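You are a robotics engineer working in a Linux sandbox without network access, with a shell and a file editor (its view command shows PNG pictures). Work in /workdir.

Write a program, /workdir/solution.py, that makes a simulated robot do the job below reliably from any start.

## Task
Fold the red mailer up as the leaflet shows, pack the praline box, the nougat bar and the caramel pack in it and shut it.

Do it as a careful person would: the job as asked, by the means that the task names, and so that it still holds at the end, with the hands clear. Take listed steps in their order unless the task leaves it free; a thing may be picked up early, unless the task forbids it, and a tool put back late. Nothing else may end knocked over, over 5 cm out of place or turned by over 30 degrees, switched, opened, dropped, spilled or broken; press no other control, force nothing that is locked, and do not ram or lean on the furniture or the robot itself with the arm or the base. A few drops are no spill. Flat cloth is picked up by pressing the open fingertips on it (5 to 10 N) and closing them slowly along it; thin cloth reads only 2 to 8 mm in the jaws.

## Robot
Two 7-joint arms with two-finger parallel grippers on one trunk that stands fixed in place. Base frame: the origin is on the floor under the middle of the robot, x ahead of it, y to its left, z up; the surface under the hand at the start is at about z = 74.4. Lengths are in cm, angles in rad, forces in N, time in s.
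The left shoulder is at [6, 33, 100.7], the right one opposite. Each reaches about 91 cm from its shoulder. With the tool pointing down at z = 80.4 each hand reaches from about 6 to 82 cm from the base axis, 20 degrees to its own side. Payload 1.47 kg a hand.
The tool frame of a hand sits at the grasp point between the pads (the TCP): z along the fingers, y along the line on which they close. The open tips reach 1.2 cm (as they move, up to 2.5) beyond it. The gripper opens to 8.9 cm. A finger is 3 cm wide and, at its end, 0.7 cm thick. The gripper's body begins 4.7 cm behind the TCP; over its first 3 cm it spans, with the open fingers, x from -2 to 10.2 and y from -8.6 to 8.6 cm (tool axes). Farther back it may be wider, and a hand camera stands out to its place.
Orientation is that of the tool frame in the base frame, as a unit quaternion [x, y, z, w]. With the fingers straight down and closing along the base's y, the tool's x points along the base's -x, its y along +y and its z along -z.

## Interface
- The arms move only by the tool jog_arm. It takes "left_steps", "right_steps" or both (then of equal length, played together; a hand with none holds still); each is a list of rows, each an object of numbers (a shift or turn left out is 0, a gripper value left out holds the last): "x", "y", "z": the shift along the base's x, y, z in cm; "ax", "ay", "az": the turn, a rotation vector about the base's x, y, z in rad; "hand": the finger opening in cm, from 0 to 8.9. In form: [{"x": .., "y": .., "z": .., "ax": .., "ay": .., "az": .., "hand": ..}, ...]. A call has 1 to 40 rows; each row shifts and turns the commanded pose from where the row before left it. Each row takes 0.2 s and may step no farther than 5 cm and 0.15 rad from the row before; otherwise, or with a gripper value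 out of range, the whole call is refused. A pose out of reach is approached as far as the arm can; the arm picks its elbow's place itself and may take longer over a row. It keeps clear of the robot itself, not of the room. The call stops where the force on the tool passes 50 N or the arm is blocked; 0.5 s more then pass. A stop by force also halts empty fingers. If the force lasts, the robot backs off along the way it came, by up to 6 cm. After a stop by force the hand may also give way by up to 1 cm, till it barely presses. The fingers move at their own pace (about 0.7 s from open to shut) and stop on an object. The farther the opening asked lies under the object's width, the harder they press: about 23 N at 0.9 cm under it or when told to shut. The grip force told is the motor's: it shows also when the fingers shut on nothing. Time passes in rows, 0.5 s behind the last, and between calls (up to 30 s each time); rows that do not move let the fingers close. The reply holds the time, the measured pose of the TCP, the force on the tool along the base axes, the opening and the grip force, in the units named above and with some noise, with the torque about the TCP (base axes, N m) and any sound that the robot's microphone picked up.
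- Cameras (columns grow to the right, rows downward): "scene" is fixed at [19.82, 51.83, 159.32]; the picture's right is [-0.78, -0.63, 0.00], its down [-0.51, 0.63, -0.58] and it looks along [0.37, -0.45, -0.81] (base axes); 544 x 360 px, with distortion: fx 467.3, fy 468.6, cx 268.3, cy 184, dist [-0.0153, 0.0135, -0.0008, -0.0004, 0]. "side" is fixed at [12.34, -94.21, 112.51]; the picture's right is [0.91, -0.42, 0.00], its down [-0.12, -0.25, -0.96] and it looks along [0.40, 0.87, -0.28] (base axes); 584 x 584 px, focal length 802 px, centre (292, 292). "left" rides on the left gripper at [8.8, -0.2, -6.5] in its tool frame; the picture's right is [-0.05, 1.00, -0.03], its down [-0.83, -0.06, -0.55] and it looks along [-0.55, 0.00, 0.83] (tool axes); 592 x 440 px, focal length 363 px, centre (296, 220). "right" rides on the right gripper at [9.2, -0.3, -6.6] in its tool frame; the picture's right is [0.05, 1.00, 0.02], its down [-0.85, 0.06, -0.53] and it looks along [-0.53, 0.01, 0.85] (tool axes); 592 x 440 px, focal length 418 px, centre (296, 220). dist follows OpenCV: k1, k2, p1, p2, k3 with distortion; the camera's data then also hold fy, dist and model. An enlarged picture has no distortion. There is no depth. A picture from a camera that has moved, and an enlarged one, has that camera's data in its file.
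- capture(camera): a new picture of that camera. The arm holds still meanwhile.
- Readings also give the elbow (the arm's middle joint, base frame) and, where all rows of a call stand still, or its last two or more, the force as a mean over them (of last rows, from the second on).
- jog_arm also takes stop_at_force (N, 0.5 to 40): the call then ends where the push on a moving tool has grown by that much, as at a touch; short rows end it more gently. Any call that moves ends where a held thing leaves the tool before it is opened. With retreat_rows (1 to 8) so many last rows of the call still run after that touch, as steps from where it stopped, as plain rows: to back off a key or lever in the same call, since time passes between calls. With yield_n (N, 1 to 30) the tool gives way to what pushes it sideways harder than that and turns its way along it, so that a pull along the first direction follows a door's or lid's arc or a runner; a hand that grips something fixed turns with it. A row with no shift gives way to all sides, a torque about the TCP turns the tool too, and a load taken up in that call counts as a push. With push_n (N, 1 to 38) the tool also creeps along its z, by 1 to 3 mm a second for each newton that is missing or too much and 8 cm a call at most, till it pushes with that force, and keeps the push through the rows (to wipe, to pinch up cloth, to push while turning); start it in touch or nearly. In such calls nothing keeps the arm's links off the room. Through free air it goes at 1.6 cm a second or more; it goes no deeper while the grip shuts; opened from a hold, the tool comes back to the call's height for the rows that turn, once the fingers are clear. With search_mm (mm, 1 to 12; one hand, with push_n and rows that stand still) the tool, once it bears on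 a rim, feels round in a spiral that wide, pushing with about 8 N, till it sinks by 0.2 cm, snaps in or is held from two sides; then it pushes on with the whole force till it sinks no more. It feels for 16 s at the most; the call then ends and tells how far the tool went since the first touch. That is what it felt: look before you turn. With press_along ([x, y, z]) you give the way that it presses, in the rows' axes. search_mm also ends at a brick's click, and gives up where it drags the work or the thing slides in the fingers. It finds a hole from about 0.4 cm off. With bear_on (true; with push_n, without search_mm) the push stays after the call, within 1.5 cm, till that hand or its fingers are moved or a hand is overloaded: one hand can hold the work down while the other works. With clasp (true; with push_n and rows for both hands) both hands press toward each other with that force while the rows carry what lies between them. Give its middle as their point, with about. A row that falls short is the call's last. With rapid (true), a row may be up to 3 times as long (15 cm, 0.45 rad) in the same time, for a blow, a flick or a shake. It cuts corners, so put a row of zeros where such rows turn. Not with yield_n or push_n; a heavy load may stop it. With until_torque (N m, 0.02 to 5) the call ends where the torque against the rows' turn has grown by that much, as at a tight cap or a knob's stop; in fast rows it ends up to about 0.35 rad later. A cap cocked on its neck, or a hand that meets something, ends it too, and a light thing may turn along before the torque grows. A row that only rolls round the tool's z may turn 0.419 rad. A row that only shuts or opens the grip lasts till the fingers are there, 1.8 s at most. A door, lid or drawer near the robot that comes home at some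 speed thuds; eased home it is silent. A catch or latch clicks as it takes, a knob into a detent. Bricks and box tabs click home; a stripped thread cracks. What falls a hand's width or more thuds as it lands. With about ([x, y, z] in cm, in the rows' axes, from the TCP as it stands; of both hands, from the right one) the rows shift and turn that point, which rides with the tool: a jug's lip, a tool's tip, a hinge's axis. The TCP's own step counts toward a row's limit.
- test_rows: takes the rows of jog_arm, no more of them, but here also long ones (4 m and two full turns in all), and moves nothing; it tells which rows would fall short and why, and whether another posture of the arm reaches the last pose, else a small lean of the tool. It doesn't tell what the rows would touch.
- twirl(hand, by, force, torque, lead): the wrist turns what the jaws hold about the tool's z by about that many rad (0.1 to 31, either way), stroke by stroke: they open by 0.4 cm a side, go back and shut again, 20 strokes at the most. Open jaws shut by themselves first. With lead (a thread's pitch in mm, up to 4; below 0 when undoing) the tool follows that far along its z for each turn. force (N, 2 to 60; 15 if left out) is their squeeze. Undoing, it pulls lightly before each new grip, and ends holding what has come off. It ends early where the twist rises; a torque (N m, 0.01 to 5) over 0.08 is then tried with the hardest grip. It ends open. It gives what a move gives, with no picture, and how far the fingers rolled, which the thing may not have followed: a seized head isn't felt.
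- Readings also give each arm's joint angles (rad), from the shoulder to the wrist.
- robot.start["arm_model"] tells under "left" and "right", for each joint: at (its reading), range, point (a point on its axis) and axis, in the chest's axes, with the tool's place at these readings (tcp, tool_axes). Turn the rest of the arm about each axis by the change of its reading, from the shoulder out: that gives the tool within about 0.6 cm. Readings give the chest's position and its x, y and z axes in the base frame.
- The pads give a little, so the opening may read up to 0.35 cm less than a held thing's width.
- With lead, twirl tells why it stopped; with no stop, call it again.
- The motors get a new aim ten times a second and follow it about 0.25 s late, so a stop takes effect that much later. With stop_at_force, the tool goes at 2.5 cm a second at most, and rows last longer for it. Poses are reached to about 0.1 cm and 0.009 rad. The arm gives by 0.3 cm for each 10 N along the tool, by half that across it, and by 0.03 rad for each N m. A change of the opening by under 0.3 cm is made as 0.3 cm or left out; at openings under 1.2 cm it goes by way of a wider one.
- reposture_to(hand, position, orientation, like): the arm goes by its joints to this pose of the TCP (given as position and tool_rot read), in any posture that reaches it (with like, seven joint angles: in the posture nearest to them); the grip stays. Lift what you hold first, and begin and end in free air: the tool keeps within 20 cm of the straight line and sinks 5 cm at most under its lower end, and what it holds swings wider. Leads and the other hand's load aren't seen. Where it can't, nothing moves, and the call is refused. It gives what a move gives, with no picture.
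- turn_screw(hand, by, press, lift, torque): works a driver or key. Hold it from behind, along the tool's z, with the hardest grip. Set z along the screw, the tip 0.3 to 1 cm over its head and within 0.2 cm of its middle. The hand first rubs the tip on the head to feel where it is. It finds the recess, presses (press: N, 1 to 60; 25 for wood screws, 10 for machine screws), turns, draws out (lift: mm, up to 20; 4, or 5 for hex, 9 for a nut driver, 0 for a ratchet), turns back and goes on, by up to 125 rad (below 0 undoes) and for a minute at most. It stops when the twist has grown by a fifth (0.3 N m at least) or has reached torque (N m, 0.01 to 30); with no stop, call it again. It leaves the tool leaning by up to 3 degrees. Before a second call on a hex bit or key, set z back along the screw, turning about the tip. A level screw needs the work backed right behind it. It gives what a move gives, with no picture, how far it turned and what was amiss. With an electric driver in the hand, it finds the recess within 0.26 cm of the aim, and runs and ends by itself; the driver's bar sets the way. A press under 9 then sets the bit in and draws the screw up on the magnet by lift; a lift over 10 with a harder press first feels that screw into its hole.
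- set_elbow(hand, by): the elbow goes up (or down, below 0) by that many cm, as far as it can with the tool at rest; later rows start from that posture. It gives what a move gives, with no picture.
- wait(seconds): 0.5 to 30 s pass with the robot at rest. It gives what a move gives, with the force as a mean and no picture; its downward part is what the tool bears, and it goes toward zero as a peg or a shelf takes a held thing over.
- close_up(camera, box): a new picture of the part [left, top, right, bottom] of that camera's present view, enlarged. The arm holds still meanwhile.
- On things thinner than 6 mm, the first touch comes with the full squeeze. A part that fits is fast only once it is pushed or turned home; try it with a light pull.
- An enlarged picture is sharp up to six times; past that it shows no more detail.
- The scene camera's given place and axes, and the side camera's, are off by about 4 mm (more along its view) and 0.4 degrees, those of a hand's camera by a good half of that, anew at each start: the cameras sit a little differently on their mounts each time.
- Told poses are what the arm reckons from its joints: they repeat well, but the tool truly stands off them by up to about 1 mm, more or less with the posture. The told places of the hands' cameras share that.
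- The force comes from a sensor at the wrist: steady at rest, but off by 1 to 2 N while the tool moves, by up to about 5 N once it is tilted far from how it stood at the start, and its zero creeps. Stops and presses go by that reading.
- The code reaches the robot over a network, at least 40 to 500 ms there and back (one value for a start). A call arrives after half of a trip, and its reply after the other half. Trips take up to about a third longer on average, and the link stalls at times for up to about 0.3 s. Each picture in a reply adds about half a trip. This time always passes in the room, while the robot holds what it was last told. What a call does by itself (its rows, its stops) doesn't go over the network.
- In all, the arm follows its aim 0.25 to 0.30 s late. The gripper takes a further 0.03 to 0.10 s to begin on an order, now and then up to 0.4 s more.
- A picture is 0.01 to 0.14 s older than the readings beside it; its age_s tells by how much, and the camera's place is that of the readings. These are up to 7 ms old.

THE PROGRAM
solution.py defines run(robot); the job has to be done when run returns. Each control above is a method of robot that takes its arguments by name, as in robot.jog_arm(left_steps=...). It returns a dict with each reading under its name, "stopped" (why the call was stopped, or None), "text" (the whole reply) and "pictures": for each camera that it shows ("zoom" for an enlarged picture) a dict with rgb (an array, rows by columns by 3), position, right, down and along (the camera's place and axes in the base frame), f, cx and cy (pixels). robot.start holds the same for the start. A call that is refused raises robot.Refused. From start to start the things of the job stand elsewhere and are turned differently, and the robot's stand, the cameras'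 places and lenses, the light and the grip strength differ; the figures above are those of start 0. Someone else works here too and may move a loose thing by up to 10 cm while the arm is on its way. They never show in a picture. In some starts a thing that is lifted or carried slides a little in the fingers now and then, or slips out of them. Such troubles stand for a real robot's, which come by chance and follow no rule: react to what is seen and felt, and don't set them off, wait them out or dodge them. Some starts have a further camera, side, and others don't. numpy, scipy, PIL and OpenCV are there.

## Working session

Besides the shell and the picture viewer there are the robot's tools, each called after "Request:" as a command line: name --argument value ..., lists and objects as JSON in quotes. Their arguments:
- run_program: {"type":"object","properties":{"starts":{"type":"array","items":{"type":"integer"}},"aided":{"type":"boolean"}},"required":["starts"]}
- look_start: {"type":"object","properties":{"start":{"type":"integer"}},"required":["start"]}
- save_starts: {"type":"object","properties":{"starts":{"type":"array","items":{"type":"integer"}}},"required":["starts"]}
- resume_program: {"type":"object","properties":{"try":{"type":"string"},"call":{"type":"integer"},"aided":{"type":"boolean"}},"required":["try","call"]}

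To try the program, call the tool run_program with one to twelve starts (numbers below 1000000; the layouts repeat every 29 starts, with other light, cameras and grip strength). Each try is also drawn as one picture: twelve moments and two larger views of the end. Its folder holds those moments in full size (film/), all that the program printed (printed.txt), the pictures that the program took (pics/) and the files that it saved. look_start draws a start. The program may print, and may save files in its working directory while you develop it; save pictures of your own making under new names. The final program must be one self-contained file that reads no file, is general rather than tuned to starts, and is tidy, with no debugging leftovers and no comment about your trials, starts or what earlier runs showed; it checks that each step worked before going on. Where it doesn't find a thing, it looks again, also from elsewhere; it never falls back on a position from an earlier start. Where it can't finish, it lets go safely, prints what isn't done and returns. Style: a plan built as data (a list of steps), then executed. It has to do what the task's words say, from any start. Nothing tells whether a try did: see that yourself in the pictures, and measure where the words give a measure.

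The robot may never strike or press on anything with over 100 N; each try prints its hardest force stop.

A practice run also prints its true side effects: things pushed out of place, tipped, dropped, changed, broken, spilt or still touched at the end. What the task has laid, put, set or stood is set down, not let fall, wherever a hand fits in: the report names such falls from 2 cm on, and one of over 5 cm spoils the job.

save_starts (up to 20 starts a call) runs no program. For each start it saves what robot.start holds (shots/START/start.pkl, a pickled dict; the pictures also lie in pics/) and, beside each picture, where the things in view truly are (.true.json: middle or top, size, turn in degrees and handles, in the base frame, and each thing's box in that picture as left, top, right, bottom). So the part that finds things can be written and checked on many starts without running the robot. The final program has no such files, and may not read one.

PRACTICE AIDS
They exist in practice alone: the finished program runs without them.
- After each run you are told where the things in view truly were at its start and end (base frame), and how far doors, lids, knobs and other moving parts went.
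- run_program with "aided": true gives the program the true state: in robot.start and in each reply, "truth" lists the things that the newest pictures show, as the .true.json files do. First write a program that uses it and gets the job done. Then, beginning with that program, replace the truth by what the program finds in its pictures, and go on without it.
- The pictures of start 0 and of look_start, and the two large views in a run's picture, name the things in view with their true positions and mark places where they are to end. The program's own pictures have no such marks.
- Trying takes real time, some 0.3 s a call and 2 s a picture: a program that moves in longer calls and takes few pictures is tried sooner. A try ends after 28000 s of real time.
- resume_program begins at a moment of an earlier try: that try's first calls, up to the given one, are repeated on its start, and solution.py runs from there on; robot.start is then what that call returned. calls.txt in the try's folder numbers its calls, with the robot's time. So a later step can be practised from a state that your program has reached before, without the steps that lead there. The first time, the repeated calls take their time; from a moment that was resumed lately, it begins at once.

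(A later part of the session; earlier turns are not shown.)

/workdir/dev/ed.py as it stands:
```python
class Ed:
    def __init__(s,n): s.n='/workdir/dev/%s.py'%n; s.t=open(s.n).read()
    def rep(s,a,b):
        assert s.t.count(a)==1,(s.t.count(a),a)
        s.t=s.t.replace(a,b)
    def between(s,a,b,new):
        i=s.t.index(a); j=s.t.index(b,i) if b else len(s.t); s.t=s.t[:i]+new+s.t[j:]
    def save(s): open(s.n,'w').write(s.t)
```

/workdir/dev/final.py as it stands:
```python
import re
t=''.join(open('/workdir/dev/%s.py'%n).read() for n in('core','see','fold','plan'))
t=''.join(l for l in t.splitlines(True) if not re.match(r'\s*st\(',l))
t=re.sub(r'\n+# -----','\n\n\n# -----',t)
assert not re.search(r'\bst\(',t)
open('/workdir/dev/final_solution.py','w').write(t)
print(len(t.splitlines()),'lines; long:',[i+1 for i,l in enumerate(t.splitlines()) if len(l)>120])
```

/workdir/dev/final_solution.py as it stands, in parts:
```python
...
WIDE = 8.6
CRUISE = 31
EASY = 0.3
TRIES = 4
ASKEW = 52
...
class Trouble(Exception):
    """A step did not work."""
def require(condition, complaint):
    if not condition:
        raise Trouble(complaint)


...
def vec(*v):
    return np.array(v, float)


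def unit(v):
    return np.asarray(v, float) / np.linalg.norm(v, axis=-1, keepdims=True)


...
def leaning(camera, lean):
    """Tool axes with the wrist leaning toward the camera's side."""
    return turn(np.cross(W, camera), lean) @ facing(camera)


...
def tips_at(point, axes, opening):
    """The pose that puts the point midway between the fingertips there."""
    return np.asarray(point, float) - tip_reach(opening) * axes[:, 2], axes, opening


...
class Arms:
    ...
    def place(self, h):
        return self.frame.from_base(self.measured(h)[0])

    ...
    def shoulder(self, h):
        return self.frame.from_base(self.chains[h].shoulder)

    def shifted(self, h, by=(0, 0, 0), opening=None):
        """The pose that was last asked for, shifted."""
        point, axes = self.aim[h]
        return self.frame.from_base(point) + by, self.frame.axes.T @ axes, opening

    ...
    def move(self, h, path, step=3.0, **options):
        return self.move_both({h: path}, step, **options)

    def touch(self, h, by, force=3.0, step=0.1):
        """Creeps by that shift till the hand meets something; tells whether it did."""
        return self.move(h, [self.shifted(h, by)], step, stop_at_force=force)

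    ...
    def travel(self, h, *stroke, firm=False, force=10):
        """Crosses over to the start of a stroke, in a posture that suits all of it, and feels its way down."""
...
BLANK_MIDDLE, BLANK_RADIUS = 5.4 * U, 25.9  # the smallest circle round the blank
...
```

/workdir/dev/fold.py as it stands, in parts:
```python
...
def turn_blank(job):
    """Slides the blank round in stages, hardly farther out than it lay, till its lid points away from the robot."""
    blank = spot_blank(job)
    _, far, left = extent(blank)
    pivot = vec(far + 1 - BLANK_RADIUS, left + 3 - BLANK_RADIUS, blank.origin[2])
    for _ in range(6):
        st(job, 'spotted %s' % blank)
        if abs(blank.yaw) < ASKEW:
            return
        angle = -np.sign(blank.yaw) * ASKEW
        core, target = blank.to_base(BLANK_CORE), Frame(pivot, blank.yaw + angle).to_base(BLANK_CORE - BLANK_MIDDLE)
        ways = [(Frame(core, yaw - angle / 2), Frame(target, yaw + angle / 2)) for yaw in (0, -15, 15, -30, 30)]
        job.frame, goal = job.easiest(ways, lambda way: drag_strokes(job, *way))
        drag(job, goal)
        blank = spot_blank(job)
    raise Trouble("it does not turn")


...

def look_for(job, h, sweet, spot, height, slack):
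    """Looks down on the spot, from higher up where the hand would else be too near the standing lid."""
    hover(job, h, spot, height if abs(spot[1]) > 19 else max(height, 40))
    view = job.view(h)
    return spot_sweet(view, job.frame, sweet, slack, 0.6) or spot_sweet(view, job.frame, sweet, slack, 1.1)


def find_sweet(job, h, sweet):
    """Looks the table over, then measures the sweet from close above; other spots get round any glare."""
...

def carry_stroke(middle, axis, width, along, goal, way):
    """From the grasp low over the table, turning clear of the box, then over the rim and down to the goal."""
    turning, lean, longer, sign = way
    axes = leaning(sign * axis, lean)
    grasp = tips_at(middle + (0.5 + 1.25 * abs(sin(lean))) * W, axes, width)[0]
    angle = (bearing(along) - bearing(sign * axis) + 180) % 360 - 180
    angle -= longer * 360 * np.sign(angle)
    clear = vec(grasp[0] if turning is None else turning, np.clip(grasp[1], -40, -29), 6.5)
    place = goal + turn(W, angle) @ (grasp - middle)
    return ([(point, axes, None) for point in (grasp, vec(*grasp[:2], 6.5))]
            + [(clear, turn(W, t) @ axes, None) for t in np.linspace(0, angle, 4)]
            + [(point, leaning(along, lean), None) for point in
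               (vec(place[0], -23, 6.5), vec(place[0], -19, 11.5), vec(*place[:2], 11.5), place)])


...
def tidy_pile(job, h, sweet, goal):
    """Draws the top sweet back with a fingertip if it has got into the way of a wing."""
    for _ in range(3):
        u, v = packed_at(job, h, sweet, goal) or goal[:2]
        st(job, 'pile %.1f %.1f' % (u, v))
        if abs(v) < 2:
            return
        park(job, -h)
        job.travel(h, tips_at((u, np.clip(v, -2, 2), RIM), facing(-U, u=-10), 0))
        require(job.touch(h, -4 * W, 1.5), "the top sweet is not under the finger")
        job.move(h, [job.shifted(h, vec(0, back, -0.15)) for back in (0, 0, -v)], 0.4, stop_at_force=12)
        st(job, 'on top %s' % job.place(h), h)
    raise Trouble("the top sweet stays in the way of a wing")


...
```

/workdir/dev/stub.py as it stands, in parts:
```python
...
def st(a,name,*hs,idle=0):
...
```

Request:
run_program --starts '[18,46,51,17,22,105]' --aided true

```text
start 18: the program ran to its end; ended at 1291 s after 591 calls; force stops 0; side effects: none; picture: runs/107_start18/film.png
truly, at the start (base frame, cm): red mailer middle [62.4, 24.1, 74.8], turned 133.0 degrees; praline box middle [46.5, -10.6, 75.5], turned -65.0 degrees; red mailer inside top [62.2, 23.8, 75.0], turned 133.0 degrees; nougat bar middle [69.1, -3.5, 75.5], turned 137.0 degrees; caramel pack middle [67.6, -22.6, 75.5], turned -126.0 degrees; red mailer right outer wall middle [53.8, 33.5, 74.8], turned to -0.0 degrees (shut 90.0, open 0.0); red mailer right wall top middle [51.2, 36.3, 74.8], turned to 0.0 degrees (shut 90.0, open 0.0); red mailer right front ear middle [61.3, 38.9, 74.8], turned to -0.0 degrees (shut 90.0, open 0.0); red mailer right back ear middle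 [47.8, 26.4, 74.8], turned to 0.0 degrees (shut 90.0, open 0.0); red mailer right inner wall middle [48.7, 39.0, 74.8], turned to 0.0 degrees (shut 90.0, open 0.0); red mailer front wall middle [69.3, 30.4, 74.8], turned to 0.0 degrees (shut 90.0, open 0.0); red mailer back wall middle [55.6, 17.7, 74.8], turned to -0.0 degrees (shut 90.0, open 0.0); red mailer right lid wing middle [41.5, 19.4, 74.8], turned to 0.0 degrees (shut 90.0, open 0.0); red mailer lid middle [48.8, 11.5, 74.8], turned to -0.0 degrees (shut 90.0, open 0.0); red mailer left outer wall middle [71.1, 14.7, 74.8], turned to -0.0 degrees (shut 90.0, open 0.0); red mailer left front ear middle [77.1, 21.8, 74.8], turned to -0.0 degrees (shut 90.0, open 0.0)
truly, at the end (base frame, cm): red mailer middle [52.0, 23.9, 74.8], turned -99.0 degrees; praline box middle [52.3, 23.7, 75.8], turned 170.0 degrees; red mailer inside top [52.4, 23.8, 75.0], turned -99.0 degrees; nougat bar middle [50.8, 24.0, 77.4], turned 80.0 degrees; caramel pack middle [50.7, 24.0, 79.1], turned -100.0 degrees; red mailer left wall top middle [53.4, 32.8, 81.7], turned to 89.8 degrees (shut 90.0, open 0.0); red mailer right wall top middle [50.6, 15.0, 81.7], turned to 87.8 degrees (shut 90.0, open 0.0); red mailer left outer wall middle [53.5, 33.1, 78.3], turned to 89.6 degrees (shut 90.0, open 0.0); red mailer left lid wing middle [53.4, 31.5, 79.0], turned to 101.2 degrees (shut 90.0, open 0.0); red mailer right outer wall middle [50.6, 14.7, 78.3], turned to 89.6 degrees (shut 90.0, open 0.0); red mailer right front ear middle [47.4, 15.5, 78.1], turned to 89.5 degrees (shut 90.0, open 0.0); red mailer right lid wing middle [51.0, 16.3, 79.0], turned to 101.1 degrees (shut 90.0, open 0.0); red mailer left inner wall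 middle [53.4, 32.4, 78.3], turned to 89.6 degrees (shut 90.0, open 0.0); red mailer left front ear middle [50.2, 33.3, 78.1], turned to 89.5 degrees (shut 90.0, open 0.0); red mailer right inner wall middle [50.7, 15.4, 78.3], turned to 91.6 degrees (shut 90.0, open 0.0); red mailer left back ear middle [56.6, 32.3, 78.1], turned to 89.5 degrees (shut 90.0, open 0.0)
truly, parts that move: red mailer right outer wall turns from 90 (shut) to 0 (open) degrees: -0 at the start, -6 to 90.5 on the way, 89.6 at the end; red mailer right wall top turns from 90 (shut) to 0 (open) degrees: 0 at the start, -3.3 to 89.8 on the way, 87.8 at the end; red mailer right front ear turns from 90 (shut) to 0 (open) degrees: -0 at the start, -0 to 155.6 on the way, 89.5 at the end; red mailer right back ear turns from 90 (shut) to 0 (open) degrees: 0 at the start, -3.7 to 154.1 on the way, 89.5 at the end; red mailer right inner wall turns from 90 (shut) to 0 (open) degrees: 0 at the start, 0 to 133.1 on the way, 91.6 at the end; red mailer front wall turns from 90 (shut) to 0 (open) degrees: 0 at the start, 0 to 132.6 on the way, 89.8 at the end; red mailer back wall turns from 90 (shut) to 0 (open) degrees: -0 at the start, -0.1 to 132.3 on the way, 90.5 at the end; red mailer right lid wing turns from 90 (shut) to 0 (open) degrees: 0 at the start, -4.9 to 169.5 on the way, 101.1 at the end
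The mailer is folded, packed and shut.

start 46: the program ran to its end; ended at 1049 s after 497 calls; force stops 0; side effects: none; picture: runs/107_start46/film.png
truly, at the start (base frame, cm): red mailer middle [40.3, 19.7, 74.9], turned -79.0 degrees; praline box middle [48.9, -9.6, 75.6], turned 160.0 degrees; red mailer inside top [40.7, 19.8, 75.1], turned -79.0 degrees; nougat bar middle [60.1, -19.5, 75.6], turned -9.0 degrees; caramel pack middle [32.1, -11.7, 75.6], turned -101.0 degrees; red mailer left outer wall middle [37.8, 32.2, 74.9], turned to -0.0 degrees (shut 90.0, open 0.0); red mailer back wall middle [49.5, 21.5, 74.9], turned to -0.0 degrees (shut 90.0, open 0.0); red mailer front wall middle [31.1, 17.9, 74.9], turned to 0.0 degrees (shut 90.0, open 0.0); red mailer left back ear middle [47.0, 32.9, 74.9], turned to 0.0 degrees (shut 90.0, open 0.0); red mailer left front ear middle [29.0, 29.3, 74.9], turned to -0.0 degrees (shut 90.0, open 0.0); red mailer left wall top middle [37.0, 36.0, 74.9], turned to 0.0 degrees (shut 90.0, open 0.0); red mailer left inner wall middle [36.3, 39.6, 74.9], turned to 0.0 degrees (shut 90.0, open 0.0); red mailer right outer wall middle [42.8, 7.1, 74.9], turned to -0.0 degrees (shut 90.0, open 0.0); red mailer right inner wall middle [44.3, -0.2, 74.9], turned to 0.0 degrees (shut 90.0, open 0.0); red mailer right back ear middle [51.6, 10.1, 74.9], turned to 0.0 degrees (shut 90.0, open 0.0); red mailer right front ear middle [33.5, 6.5, 74.9], turned to -0.0 degrees (shut 90.0, open 0.0)
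truly, at the end (base frame, cm): red mailer middle [43.1, 20.0, 74.9], turned -75.0 degrees; praline box middle [43.3, 20.0, 75.9], turned -165.0 degrees; red mailer inside top [43.5, 20.1, 75.1], turned -75.0 degrees; nougat bar middle [41.9, 19.6, 77.5], turned -75.0 degrees; caramel pack middle [41.8, 19.7, 79.0], turned -75.0 degrees; red mailer left wall top middle [40.8, 28.7, 81.9], turned to 90.1 degrees (shut 90.0, open 0.0); red mailer right wall top middle [45.4, 11.3, 81.9], turned to 90.1 degrees (shut 90.0, open 0.0); red mailer left outer wall middle [40.8, 29.0, 78.4], turned to 89.6 degrees (shut 90.0, open 0.0); red mailer right outer wall middle [45.5, 10.9, 78.4], turned to 89.6 degrees (shut 90.0, open 0.0); red mailer left lid wing middle [41.3, 27.5, 79.1], turned to 100.3 degrees (shut 90.0, open 0.0); red mailer left front ear middle [37.7, 27.9, 78.3], turned to 89.5 degrees (shut 90.0, open 0.0); red mailer right lid wing middle [45.2, 12.5, 79.1], turned to 100.2 degrees (shut 90.0, open 0.0); red mailer right front ear middle [42.2, 10.4, 78.3], turned to 89.5 degrees (shut 90.0, open 0.0); red mailer left inner wall middle [40.9, 28.3, 78.5], turned to 89.3 degrees (shut 90.0, open 0.0); red mailer right inner wall middle [45.3, 11.6, 78.5], turned to 89.3 degrees (shut 90.0, open 0.0); red mailer left back ear middle [44.0, 29.5, 78.2], turned to 89.5 degrees (shut 90.0, open 0.0)
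truly, parts that move: red mailer left outer wall turns from 90 (shut) to 0 (open) degrees: -0 at the start, -0 to 90.4 on the way, 89.6 at the end; red mailer back wall turns from 90 (shut) to 0 (open) degrees: -0 at the start, -0.1 to 132.3 on the way, 90.8 at the end; red mailer front wall turns from 90 (shut) to 0 (open) degrees: 0 at the start, 0 to 132.7 on the way, 89.4 at the end; red mailer left back ear turns from 90 (shut) to 0 (open) degrees: 0 at the start, 0 to 154.2 on the way, 89.5 at the end; red mailer left front ear turns from 90 (shut) to 0 (open) degrees: -0 at the start, -1.8 to 158.4 on the way, 89.5 at the end; red mailer left wall top turns from 90 (shut) to 0 (open) degrees: 0 at the start, -3.2 to 92.3 on the way, 90.1 at the end; red mailer left inner wall turns from 90 (shut) to 0 (open) degrees: 0 at the start, 0 to 127.1 on the way, 89.3 at the end; red mailer right outer wall turns from 90 (shut) to 0 (open) degrees: -0 at the start, -5 to 90.5 on the way, 89.6 at the end
The mailer is folded, packed and shut.

start 51: the program ran to its end; ended at 1129 s after 549 calls; force stops 0; side effects: none; picture: runs/107_start51/film.png
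truly, at the start (base frame, cm): red mailer middle [37.7, 29.0, 75.1], turned -41.0 degrees; praline box middle [34.4, 0.7, 75.8], turned 56.0 degrees; red mailer inside top [38.0, 29.3, 75.3], turned -41.0 degrees; nougat bar middle [50.0, -12.2, 75.8], turned -151.0 degrees; caramel pack middle [55.1, -0.5, 75.8], turned 167.0 degrees; red mailer back wall middle [43.8, 36.0, 75.1], turned to -0.0 degrees (shut 90.0, open 0.0); red mailer lid middle [49.9, 42.9, 75.1], turned to -0.0 degrees (shut 90.0, open 0.0); red mailer left back ear middle [35.0, 43.6, 75.1], turned to 0.0 degrees (shut 90.0, open 0.0); red mailer left lid wing middle [41.8, 50.0, 75.1], turned to 0.0 degrees (shut 90.0, open 0.0); red mailer right lid wing middle [58.0, 35.9, 75.1], turned to 0.0 degrees (shut 90.0, open 0.0); red mailer right back ear middle [52.5, 28.3, 75.1], turned to 0.0 degrees (shut 90.0, open 0.0); red mailer tuck flap middle [55.7, 49.6, 75.1], turned to -0.0 degrees (shut 90.0, open 0.0); red mailer left outer wall middle [28.0, 37.4, 75.1], turned to -0.0 degrees (shut 90.0, open 0.0); red mailer right front ear middle [40.4, 14.4, 75.1], turned to -0.0 degrees (shut 90.0, open 0.0); red mailer left wall top middle [25.2, 39.9, 75.1], turned to 0.0 degrees (shut 90.0, open 0.0); red mailer right outer wall middle [47.3, 20.6, 75.1], turned to -0.0 degrees (shut 90.0, open 0.0)
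truly, at the end (base frame, cm): red mailer middle [37.3, 31.6, 75.1], turned -77.0 degrees; praline box middle [37.4, 31.4, 76.1], turned -168.0 degrees; red mailer inside top [37.7, 31.7, 75.3], turned -77.0 degrees; nougat bar middle [36.0, 31.2, 77.7], turned -78.0 degrees; caramel pack middle [35.9, 31.2, 79.4], turned 102.0 degrees; red mailer left wall top middle [35.3, 40.4, 82.0], turned to 90.3 degrees (shut 90.0, open 0.0); red mailer right wall top middle [39.4, 22.8, 82.0], turned to 88.9 degrees (shut 90.0, open 0.0); red mailer left outer wall middle [35.2, 40.7, 78.6], turned to 89.6 degrees (shut 90.0, open 0.0); red mailer left lid wing middle [35.8, 39.2, 79.3], turned to 100.6 degrees (shut 90.0, open 0.0); red mailer right outer wall middle [39.5, 22.5, 78.6], turned to 89.6 degrees (shut 90.0, open 0.0); red mailer right front ear middle [36.2, 22.1, 78.4], turned to 89.5 degrees (shut 90.0, open 0.0); red mailer right lid wing middle [39.3, 24.1, 79.3], turned to 100.4 degrees (shut 90.0, open 0.0); red mailer left inner wall middle [35.4, 40.0, 78.6], turned to 89.1 degrees (shut 90.0, open 0.0); red mailer left front ear middle [32.1, 39.6, 78.4], turned to 89.5 degrees (shut 90.0, open 0.0); red mailer right inner wall middle [39.3, 23.2, 78.6], turned to 90.5 degrees (shut 90.0, open 0.0); red mailer left back ear middle [38.4, 41.1, 78.4], turned to 89.5 degrees (shut 90.0, open 0.0)
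truly, parts that move: red mailer back wall turns from 90 (shut) to 0 (open) degrees: -0 at the start, -0.1 to 132.3 on the way, 90.5 at the end; red mailer lid turns from 90 (shut) to 0 (open) degrees: -0 at the start, -9 to 91.5 on the way, 91.5 at the end; red mailer left back ear turns from 90 (shut) to 0 (open) degrees: 0 at the start, 0 to 155 on the way, 89.5 at the end; red mailer left lid wing turns from 90 (shut) to 0 (open) degrees: 0 at the start, 0 to 169.5 on the way, 100.6 at the end; red mailer right lid wing turns from 90 (shut) to 0 (open) degrees: 0 at the start, -4.7 to 169 on the way, 100.4 at the end; red mailer right back ear turns from 90 (shut) to 0 (open) degrees: 0 at the start, -2.9 to 154.2 on the way, 89.5 at the end; red mailer tuck flap turns from 90 (shut) to 0 (open) degrees: -0 at the start, -0 to 113.9 on the way, 88.1 at the end; red mailer left outer wall turns from 90 (shut) to 0 (open) degrees: -0 at the start, -0 to 90.4 on the way, 89.6 at the end
The mailer is folded, packed and shut.

start 17: the program ran to its end; ended at 1038 s after 512 calls; force stops 0; side effects: none; picture: runs/107_start17/film.png
truly, at the start (base frame, cm): red mailer middle [40.3, 19.7, 74.9], turned -79.0 degrees; praline box middle [48.9, -9.6, 75.6], turned 160.0 degrees; red mailer inside top [40.7, 19.8, 75.1], turned -79.0 degrees; nougat bar middle [60.1, -19.5, 75.6], turned -9.0 degrees; caramel pack middle [32.1, -11.7, 75.6], turned -101.0 degrees; red mailer right inner wall middle [44.3, -0.2, 74.9], turned to 0.0 degrees (shut 90.0, open 0.0); red mailer right wall top middle [43.5, 3.4, 74.9], turned to 0.0 degrees (shut 90.0, open 0.0); red mailer left outer wall middle [37.8, 32.2, 74.9], turned to -0.0 degrees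 (shut 90.0, open 0.0); red mailer front wall middle [31.1, 17.9, 74.9], turned to 0.0 degrees (shut 90.0, open 0.0); red mailer back wall middle [49.5, 21.5, 74.9], turned to -0.0 degrees (shut 90.0, open 0.0); red mailer left front ear middle [29.0, 29.3, 74.9], turned to -0.0 degrees (shut 90.0, open 0.0); red mailer left back ear middle [47.0, 32.9, 74.9], turned to 0.0 degrees (shut 90.0, open 0.0); red mailer left wall top middle [37.0, 36.0, 74.9], turned to 0.0 degrees (shut 90.0, open 0.0); red mailer right outer wall middle [42.8, 7.1, 74.9], turned to -0.0 degrees (shut 90.0, open 0.0); red mailer left inner wall middle [36.3, 39.6, 74.9], turned to 0.0 degrees (shut 90.0, open 0.0); red mailer right front ear middle [33.5, 6.5, 74.9], turned to -0.0 degrees (shut 90.0, open 0.0)
truly, at the end (base frame, cm): red mailer middle [43.0, 19.9, 74.9], turned -75.0 degrees; praline box middle [43.5, 19.7, 75.9], turned -165.0 degrees; red mailer inside top [43.4, 20.0, 75.1], turned -75.0 degrees; nougat bar middle [41.9, 19.6, 77.5], turned -74.0 degrees; caramel pack middle [41.8, 19.7, 79.0], turned -75.0 degrees; red mailer left wall top middle [40.6, 28.6, 81.8], turned to 91.7 degrees (shut 90.0, open 0.0); red mailer right wall top middle [45.4, 11.2, 81.9], turned to 89.6 degrees (shut 90.0, open 0.0); red mailer left outer wall middle [40.5, 28.9, 78.4], turned to 89.6 degrees (shut 90.0, open 0.0); red mailer left lid wing middle [41.1, 27.4, 79.1], turned to 101.1 degrees (shut 90.0, open 0.0); red mailer left inner wall middle [40.7, 28.2, 78.4], turned to 87.7 degrees (shut 90.0, open 0.0); red mailer left front ear middle [37.4, 27.7, 78.3], turned to 89.5 degrees (shut 90.0, open 0.0); red mailer right outer wall middle [45.5, 10.9, 78.4], turned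 to 89.6 degrees (shut 90.0, open 0.0); red mailer right front ear middle [42.2, 10.4, 78.3], turned to 89.5 degrees (shut 90.0, open 0.0); red mailer right lid wing middle [45.2, 12.5, 79.1], turned to 100.9 degrees (shut 90.0, open 0.0); red mailer left back ear middle [43.7, 29.5, 78.2], turned to 89.5 degrees (shut 90.0, open 0.0); red mailer right inner wall middle [45.3, 11.6, 78.5], turned to 89.8 degrees (shut 90.0, open 0.0)
truly, parts that move: red mailer right inner wall turns from 90 (shut) to 0 (open) degrees: 0 at the start, 0 to 129.8 on the way, 89.8 at the end; red mailer right wall top turns from 90 (shut) to 0 (open) degrees: 0 at the start, -2.8 to 91.6 on the way, 89.6 at the end; red mailer left outer wall turns from 90 (shut) to 0 (open) degrees: -0 at the start, -0 to 90.4 on the way, 89.6 at the end; red mailer front wall turns from 90 (shut) to 0 (open) degrees: 0 at the start, 0 to 132.7 on the way, 89.4 at the end; red mailer back wall turns from 90 (shut) to 0 (open) degrees: -0 at the start, -0.1 to 132.1 on the way, 90.8 at the end; red mailer left front ear turns from 90 (shut) to 0 (open) degrees: -0 at the start, -1.8 to 156.7 on the way, 89.5 at the end; red mailer left back ear turns from 90 (shut) to 0 (open) degrees: 0 at the start, 0 to 154.8 on the way, 89.5 at the end; red mailer left wall top turns from 90 (shut) to 0 (open) degrees: 0 at the start, -3.2 to 94 on the way, 91.7 at the end
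The mailer is folded, packed and shut.

start 22: the program ran to its end; ended at 1161 s after 547 calls; force stops 0; side effects: none; picture: runs/107_start22/film.png
truly, at the start (base frame, cm): red mailer middle [37.7, 29.0, 75.1], turned -41.0 degrees; praline box middle [34.4, 0.7, 75.8], turned 56.0 degrees; red mailer inside top [38.0, 29.3, 75.3], turned -41.0 degrees; nougat bar middle [50.0, -12.2, 75.8], turned -151.0 degrees; caramel pack middle [55.1, -0.5, 75.8], turned 167.0 degrees; red mailer front wall middle [31.6, 22.0, 75.1], turned to 0.0 degrees (shut 90.0, open 0.0); red mailer back wall middle [43.8, 36.0, 75.1], turned to -0.0 degrees (shut 90.0, open 0.0); red mailer left outer wall middle [28.0, 37.4, 75.1], turned to -0.0 degrees (shut 90.0, open 0.0); red mailer right outer wall middle [47.3, 20.6, 75.1], turned to -0.0 degrees (shut 90.0, open 0.0); red mailer left front ear middle [22.9, 29.7, 75.1], turned to -0.0 degrees (shut 90.0, open 0.0); red mailer right front ear middle [40.4, 14.4, 75.1], turned to -0.0 degrees (shut 90.0, open 0.0); red mailer left back ear middle [35.0, 43.6, 75.1], turned to 0.0 degrees (shut 90.0, open 0.0); red mailer right back ear middle [52.5, 28.3, 75.1], turned to 0.0 degrees (shut 90.0, open 0.0); red mailer right inner wall middle [53.0, 15.6, 75.1], turned to 0.0 degrees (shut 90.0, open 0.0); red mailer left wall top middle [25.2, 39.9, 75.1], turned to 0.0 degrees (shut 90.0, open 0.0); red mailer right wall top middle [50.2, 18.1, 75.1], turned to 0.0 degrees (shut 90.0, open 0.0)
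truly, at the end (base frame, cm): red mailer middle [37.5, 31.5, 75.1], turned -79.0 degrees; praline box middle [37.6, 31.4, 76.1], turned -170.0 degrees; red mailer inside top [37.9, 31.6, 75.3], turned -79.0 degrees; nougat bar middle [36.4, 31.1, 77.7], turned -80.0 degrees; caramel pack middle [36.3, 31.3, 79.4], turned 100.0 degrees; red mailer left wall top middle [35.7, 40.4, 82.0], turned to 91.6 degrees (shut 90.0, open 0.0); red mailer right wall top middle [39.3, 22.7, 82.0], turned to 88.2 degrees (shut 90.0, open 0.0); red mailer left outer wall middle [35.7, 40.7, 78.6], turned to 89.6 degrees (shut 90.0, open 0.0); red mailer right outer wall middle [39.4, 22.4, 78.6], turned to 89.6 degrees (shut 90.0, open 0.0); red mailer left lid wing middle [36.2, 39.1, 79.3], turned to 101.0 degrees (shut 90.0, open 0.0); red mailer right front ear middle [36.1, 22.1, 78.4], turned to 89.5 degrees (shut 90.0, open 0.0); red mailer right lid wing middle [39.2, 24.0, 79.3], turned to 101.2 degrees (shut 90.0, open 0.0); red mailer right inner wall middle [39.2, 23.1, 78.6], turned to 91.2 degrees (shut 90.0, open 0.0); red mailer left front ear middle [32.5, 39.7, 78.4], turned to 89.5 degrees (shut 90.0, open 0.0); red mailer left inner wall middle [35.8, 40.0, 78.6], turned to 87.8 degrees (shut 90.0, open 0.0); red mailer left back ear middle [38.9, 41.0, 78.4], turned to 89.5 degrees (shut 90.0, open 0.0)
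truly, parts that move: red mailer front wall turns from 90 (shut) to 0 (open) degrees: 0 at the start, 0 to 132.8 on the way, 89.9 at the end; red mailer back wall turns from 90 (shut) to 0 (open) degrees: -0 at the start, -0.1 to 132.3 on the way, 90.5 at the end; red mailer left outer wall turns from 90 (shut) to 0 (open) degrees: -0 at the start, -0 to 90.5 on the way, 89.6 at the end; red mailer right outer wall turns from 90 (shut) to 0 (open) degrees: -0 at the start, -5.2 to 90.5 on the way, 89.6 at the end; red mailer left front ear turns from 90 (shut) to 0 (open) degrees: -0 at the start, -1.9 to 156.8 on the way, 89.5 at the end; red mailer right front ear turns from 90 (shut) to 0 (open) degrees: -0 at the start, -0 to 157.4 on the way, 89.5 at the end; red mailer left back ear turns from 90 (shut) to 0 (open) degrees: 0 at the start, 0 to 154.5 on the way, 89.5 at the end; red mailer right back ear turns from 90 (shut) to 0 (open) degrees: 0 at the start, -3.5 to 152.5 on the way, 89.5 at the end
The mailer is folded, packed and shut.

start 105: the program ran to its end; ended at 1468 s after 649 calls; force stops 0; side effects: none; picture: runs/107_start105/film.png
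truly, at the start (base frame, cm): red mailer middle [62.4, 24.1, 74.8], turned 133.0 degrees; praline box middle [46.5, -10.6, 75.5], turned -65.0 degrees; red mailer inside top [62.2, 23.8, 75.0], turned 133.0 degrees; nougat bar middle [69.1, -3.5, 75.5], turned 137.0 degrees; caramel pack middle [67.6, -22.6, 75.5], turned -126.0 degrees; red mailer right lid wing middle [41.5, 19.4, 74.8], turned to 0.0 degrees (shut 90.0, open 0.0); red mailer tuck flap middle [42.3, 5.5, 74.8], turned to -0.0 degrees (shut 90.0, open 0.0); red mailer lid middle [48.8, 11.5, 74.8], turned to -0.0 degrees (shut 90.0, open 0.0); red mailer left lid wing middle [56.1, 3.6, 74.8], turned to 0.0 degrees (shut 90.0, open 0.0); red mailer right back ear middle [47.8, 26.4, 74.8], turned to 0.0 degrees (shut 90.0, open 0.0); red mailer back wall middle [55.6, 17.7, 74.8], turned to -0.0 degrees (shut 90.0, open 0.0); red mailer right outer wall middle [53.8, 33.5, 74.8], turned to -0.0 degrees (shut 90.0, open 0.0); red mailer right wall top middle [51.2, 36.3, 74.8], turned to 0.0 degrees (shut 90.0, open 0.0); red mailer left back ear middle [63.6, 9.3, 74.8], turned to 0.0 degrees (shut 90.0, open 0.0); red mailer right inner wall middle [48.7, 39.0, 74.8], turned to 0.0 degrees (shut 90.0, open 0.0)
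truly, at the end (base frame, cm): nougat bar middle [50.6, 23.5, 77.4], turned 81.0 degrees; caramel pack middle [50.5, 24.0, 79.1], turned -100.0 degrees; red mailer left wall top middle [53.2, 32.7, 81.7], turned to 89.2 degrees (shut 90.0, open 0.0); red mailer right wall top middle [50.5, 14.8, 81.7], turned to 86.5 degrees (shut 90.0, open 0.0); red mailer left outer wall middle [53.2, 33.0, 78.3], turned to 89.6 degrees (shut 90.0, open 0.0); red mailer left lid wing middle [53.1, 31.4, 78.9], turned to 100.4 degrees (shut 90.0, open 0.0); red mailer right outer wall middle [50.5, 14.5, 78.3], turned to 89.6 degrees (shut 90.0, open 0.0); red mailer left inner wall middle [53.1, 32.3, 78.3], turned to 90.2 degrees (shut 90.0, open 0.0); red mailer right lid wing middle [50.9, 16.1, 79.0], turned to 100.9 degrees (shut 90.0, open 0.0); red mailer right inner wall middle [50.6, 15.2, 78.4], turned to 92.9 degrees (shut 90.0, open 0.0); red mailer lid middle [51.9, 23.7, 81.5], turned to 91.5 degrees (shut 90.0, open 0.0); gingerbread roof plank middle [52.4, 58.1, 75.0], turned -6.0 degrees; gingerbread roof plank middle [58.6, 57.7, 75.0], turned -2.0 degrees; gingerbread roof plank middle [46.2, 58.5, 75.0], turned -2.0 degrees; gingerbread roof plank middle [64.7, 57.3, 75.0], turned -6.0 degrees; red mailer front wall middle [46.0, 24.6, 78.2], turned to 89.4 degrees (shut 90.0, open 0.0)
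truly, parts that move: red mailer right lid wing turns from 90 (shut) to 0 (open) degrees: 0 at the start, -6.5 to 169.5 on the way, 100.9 at the end; red mailer tuck flap turns from 90 (shut) to 0 (open) degrees: -0 at the start, -0 to 112.6 on the way, 88.1 at the end; red mailer lid turns from 90 (shut) to 0 (open) degrees: -0 at the start, -11 to 91.5 on the way, 91.5 at the end; red mailer left lid wing turns from 90 (shut) to 0 (open) degrees: 0 at the start, 0 to 169.2 on the way, 100.4 at the end; red mailer right back ear turns from 90 (shut) to 0 (open) degrees: 0 at the start, -3.5 to 154.9 on the way, 89.5 at the end; red mailer back wall turns from 90 (shut) to 0 (open) degrees: -0 at the start, -0.1 to 132.2 on the way, 90.8 at the end; red mailer right outer wall turns from 90 (shut) to 0 (open) degrees: -0 at the start, -4.8 to 90.5 on the way, 89.6 at the end; red mailer right wall top turns from 90 (shut) to 0 (open) degrees: 0 at the start, -3.1 to 88.9 on the way, 86.5 at the end
Could not pack the nougat bar: stopped in row 6 (right hand): the held thing left the tool; the commanded pose is now the measured one
The mailer is folded, packed and shut.
```

```bash
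cd /workdir && dev/s; grep -h -E "spotted|dragged|item|tight (left|right) (-|0.[01])" runs/107_start{18,105}/log.txt | cut -c1-130; grep -h -A2 "  final" runs/107*/log.txt | grep -E "final|home" | cut -c1-120
```

```text
start105 found 0.84 dz 0.22 drags 3 takes 4 looks 0.80 0.80 0.82 card 0.00 0.00 0.00 0.00 0.00 0.00 0.00 moved rolls 2c 2c slid -0.14 -0.66 -0.12 packed 869 1142 1091 1019 pile 0.5 bent -1.7 home -0.13
    == pack the nougat bar 471 1074   TROUBLE stopped in row 6 (right hand): the held thing left the tool; the commanded pose is now the measured one l F[-0.5 -0.6  0.6] w8.65 r F[-0.2  0.3  0.1] w3.04 [-0.1  0.1  0.2] 0/0 
start17 found 0.90 dz 0.42 drags 0 takes 4 looks 0.97 0.97 0.98 card 0.00 0.00 0.00 0.00 0.00 0.00 0.00  rolls 2c 2c slid -0.18 -0.04 -0.03 packed 1167 1012 13 1190 1261 pile 0.3 bent -2.5 home -0.15
start18 found 0.89 dz 0.22 drags 3 takes 4 looks 0.96 0.97 0.97 card 0.00 0.00 0.00 0.00 0.00 0.00 0.00 moved rolls 2c 2c slid -0.06 -0.05 -0.07 packed 954 1128 1007 838 pile 0.1 bent -2.2 home -0.12
start22 found 0.77 dz 0.07 drags 1 takes 4 looks 0.96 0.97 0.97 card 0.00 0.00 0.00 0.00 0.00 0.00 0.00  rolls 3c 2c slid 0.06 -0.36 -0.09 packed 969 1015 1044 1081 pile 0.3 bent -2.2 home -0.09
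start46 found 0.83 dz -0.11 drags 0 takes 4 looks 0.97 0.97 0.98 card 0.00 0.00 0.00 0.00 0.00 0.00 0.00  rolls 2c 2c slid 0.02 -0.03 -0.02 packed 1234 918 1036 1041 pile 0.1 bent -2. home -0.14
start51 found 0.81 dz 0.12 drags 1 takes 4 looks 0.95 0.95 0.95 card 0.00 0.00 0.00 0.00 0.00 0.00 0.00  rolls 2c 2c slid 0.04 -0.11 -0.06 packed 877 29 1071 1059 1089 pile 0.3 bent -1.9 home -0.09
  spotted <63,24,-137>  [14.4 12.1  0.6] 43/0 
  tight right 0.00   [-0.3  1.8  0.7] -81/0 
  dragged from <61,23,-56> to <57,25,-4> l F[2.5 1.9 7.5] w5.08 r F[-0.7 -3.2  7.7] w5.08 [-4.   2.1  0.7] -44/0 
  spotted <61,27,-100>  [12.7 15.3  0.6] 80/0 
  dragged from <60,25,-41> to <55,25,11> l F[1.1 2.3 5. ] w5.03 r F[-1.2 -3.2  8. ] w5.08 [-4.  -1.2  0.7] -20/0 
  spotted <57,27,-61>  [ 8.7 15.1  0.6] -61/0 
  dragged from <58,25,-41> to <54,22,11> l F[1.1 2.8 6.3] w5.08 r F[-2.3 -2.4  8.4] w5.08 [-2.2 -4.2  0.7] 27/0 
  spotted <53,24,-14>  [ 5.3 11.6  0.6] -14/0 
  tight left 0.08   [-0.   0.   0.1] 0/0 BW=58 FW=66 LBE=16 RBE=74
  tight right 0.18 [ 0.68  0.18  0.04  1.61 -0.21  1.21 -2.16]  [ 0.1 -0.   0.3] -0/1 
  item [ 46.49 -10.75] -64 9.22 5.00 true [46.5, -10.6, 75.5] -65.0 [9.3, 5.0]  [-0.1  0.1  0.1] 0/0 
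  item [76.56 -3.94] -98 11.40 3.67 true [76.5, -3.9, 75.5] 82.0 [11.2, 3.5]  [-0.1  0.1  0.1] 0/0 
  tight right -0.02   [-0.1  0.1  0.1] 0/0 
  item [ 67.62 -22.68] 53 9.14 5.00 true [67.6, -22.6, 75.5] -126.0 [9.1, 4.9]  [-0.1  0.1  0.1] 0/0 
  spotted <63,24,-137>  [14.4 12.1  0.6] 43/0 
  tight right 0.00   [-0.7  1.9 -0. ] -81/0 
  dragged from <61,22,-56> to <57,25,-4> l F[2.6 2.1 7.8] w5.08 r F[-1.3 -2.6  8.2] w5.08 [-4.   2.2 -0. ] -44/0 
  spotted <61,27,-100>  [12.9 15.   0.6] 80/0 
  dragged from <61,25,-41> to <55,24,11> l F[1.4 2.4 6.5] w5.08 r F[-1.7 -3.4  7.5] w5.08 [-4.5 -0.9 -0.1] -20/0 
  spotted <57,27,-61>  [ 8.8 15.   0.6] -61/0 
  dragged from <58,25,-41> to <54,22,11> l F[1.3 3.5 9. ] w5.08 r F[-2.3 -3.   8.2] w5.08 [-2.8 -4.6 -0. ] 28/0 
  spotted <53,23,-13>  [ 4.8 11.2  0.6] -13/0 
  tight right 0.18 [ 0.72  0.16  0.02  1.64 -0.21  1.2  -2.16]  [ 0.1 -0.1  0.3] -0/0 
  item [ 46.48 -10.72] -64 9.18 4.86 true [46.5, -10.6, 75.5] -65.0 [9.3, 5.0]  [-0.   0.1  0.2] -0/0 
  item [76.56 -3.84] 78 11.46 3.71 true [76.6, -3.7, 75.5] 78.0 [11.2, 3.5]  [-0.1  0.1  0.2] 0/0 
  tight right 0.14   [-0.1  0.1  0.2] 0/0 
  item [75.78 -9.  ] -100 11.32 3.55 true [75.7, -8.7, 75.5] 79.0 [11.2, 3.5]  [-0.1  0.1  0.2] -0/0 
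  item [ 67.54 -22.72] 54 8.93 4.86 true [67.6, -22.6, 75.5] -126.0 [9.1, 4.9]  [-0.1  0.2  0.2] 1/0 
  final l F[-7.1 -7.8 33.3] w1.25 [-0.1  0.2  0.2] -1/0 RLW=-5
  home 3.26 [-1.8 -1.1  1.8  2.2  1.4  0.9  2. ] l F[-0.8 -1.8  1.9] w1.25 [-0.1  0.2  0.2] -1/0 RLW=-5
  final r F[ -9.8 -19.1  34.4] w1.16 [0.3 0.2 0.2] -0/0 
  home 3.29 [ 0.9  0.9 -0.   1.3 -0.3  0.9 -1.9] r F[-2.7 -6.4  6. ] w1.09 [0.3 0.2 0.2] -0/0 
  final l F[-16.1   8.6  38.1] w1.09 [0.1 0.1 0. ] -0/0 RLW=-5
  home 3.15 [ 1.5 -0.2 -1.5  2.8 -1.   0.4 -2.1] l F[ 0.8 -0.3  2.2] w1.09 [0.1 0.1 0. ] -0/0 RLW=-5
  final r F[-12.7 -11.2  33.9] w1.19 [ 0.  -0.1  0. ] -0/0 
  home 3.13 [ 0.7  0.6  0.2  1.8 -0.5  0.6 -2.1] r F[-1.9 -2.5  4.2] w1.12 [ 0.  -0.1  0. ] -0/0 
  final l F[-9.8 -8.9 33.8] w1.21 [-0.1  0.1  0.1] 0/0 BW=85 RLW=-4
  home 3.20 [-1.9 -1.1  1.8  2.2  1.5  0.9  2. ] l F[ 0.9 -0.5  7.1] w1.21 [-0.1  0.1  0.1] 0/0 BW=85 RLW=-4
  final r F[ -9.3 -16.5  33.8] w1.16 [ 0.2 -0.   0.1] -0/0 
  home 3.22 [ 0.8  0.9 -0.   1.3 -0.3  0.9 -1.9] r F[-0.9 -1.9  4.6] w1.09 [ 0.2 -0.   0.1] -0/0 
  final l F[-12.4   0.4  38.3] w1.31 [0.2 0.  0.1] -0/0 RLW=-4
  home 3.22 [-0.8 -0.2  0.8  3.   0.5  0.1  2.7] l F[-1.8  1.3  4.6] w1.28 [0.2 0.  0.1] -0/0 RLW=-4
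  final r F[-10.8 -16.2  33.6] w1.25 [0.1 0.  0.1] -0/0 
  home 3.17 [ 1.   0.8  0.1  1.5 -0.4  0.8 -2. ] r F[-2.  -5.2  4.5] w1.12 [0.1 0.  0.1] -0/0 
  final l F[-14.8   5.3  34.5] w1.09 [ 0.3 -0.   0.1] -1/0 RLW=-3
  home 3.20 [ 1.5 -0.2 -1.5  2.8 -1.   0.3 -2.1] l F[-5.   2.5 10.9] w1.04 [ 0.3 -0.   0.1] -1/0 RLW=-3
  final r F[-14.3  -8.9  34.2] w1.16 [0.2 0.  0.1] -0/0 
  home 3.28 [ 0.8  0.6  0.1  1.8 -0.4  0.6 -2.2] r F[-2.2  0.3  4.5] w1.09 [0.2 0.  0.1] -0/0 
  final l F[-15.1   3.2  33.8] w1.21 [0.  0.1 0.1] 0/0 BW=85 RLW=-3
  home 3.24 [-0.7 -0.2  0.7  3.   0.5  0.1  2.7] l F[-0.8  1.8  5.6] w1.21 [0.  0.1 0.1] 0/0 BW=85 RLW=-3
  final r F[-11.5 -16.   33.8] w1.21 [0.3 0.  0.1] 1/0 
  home 3.28 [ 1.1  0.8  0.   1.5 -0.3  0.8 -2. ] r F[-1.9 -3.3  4.4] w1.08 [0.3 0.  0.1] 1/0 
```

```bash
cd /workdir/dev && cat > /tmp/e.py <<'E'
import sys; sys.path.insert(0,'/workdir/dev')
from ed import Ed
e=Ed('fold')
e.rep("left + 3 - BLANK_RADIUS","left + 1 - BLANK_RADIUS")
e.rep('''def carry_stroke(''','''def sweet_within_reach(job, h, sweet):
    """Finds the sweet; if it lies too far off to be picked up, a fingertip first draws it nearer."""
    for _ in range(4):
        middle, *rest = find_sweet(job, h, sweet)
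        inward = (job.shoulder(h) - middle) * (1, 1, 0)
        if np.linalg.norm(inward) < REACH:
            return middle, *rest
        job.travel(h, tips_at(middle + 4 * W, leaning(unit(inward), 20), 0))
        nudge(job, h, inward - (REACH - 3) * unit(inward))
    raise Trouble("it stays out of reach")


def carry_stroke(''')
e.rep('''def look_for(job''','''def nudge(job, h, shift):
    """Slides the sweet that lies under the fingertips."""
    require(job.touch(h, -4 * W, 1.5), "the sweet is not under the finger")
    job.move(h, [job.shifted(h, share * shift - 0.15 * W) for share in (0, 0, 1)], 0.4, stop_at_force=12)
    st(job, 'on top %s' % job.place(h), h)


def look_for(job''')
e.rep('''        require(job.touch(h, -4 * W, 1.5), "the top sweet is not under the finger")
        job.move(h, [job.shifted(h, vec(0, back, -0.15)) for back in (0, 0, -v)], 0.4, stop_at_force=12)
        st(job, 'on top %s' % job.place(h), h)
''','''        nudge(job, h, -v * V)
''')
e.save()
e=Ed('core')
e.rep("CRUISE = 31\n","CRUISE = 31\nREACH = 74\n")
e.save()
E
python3 /tmp/e.py; ./mk; python3 final.py
```

```text
1404 lines; long: []
```

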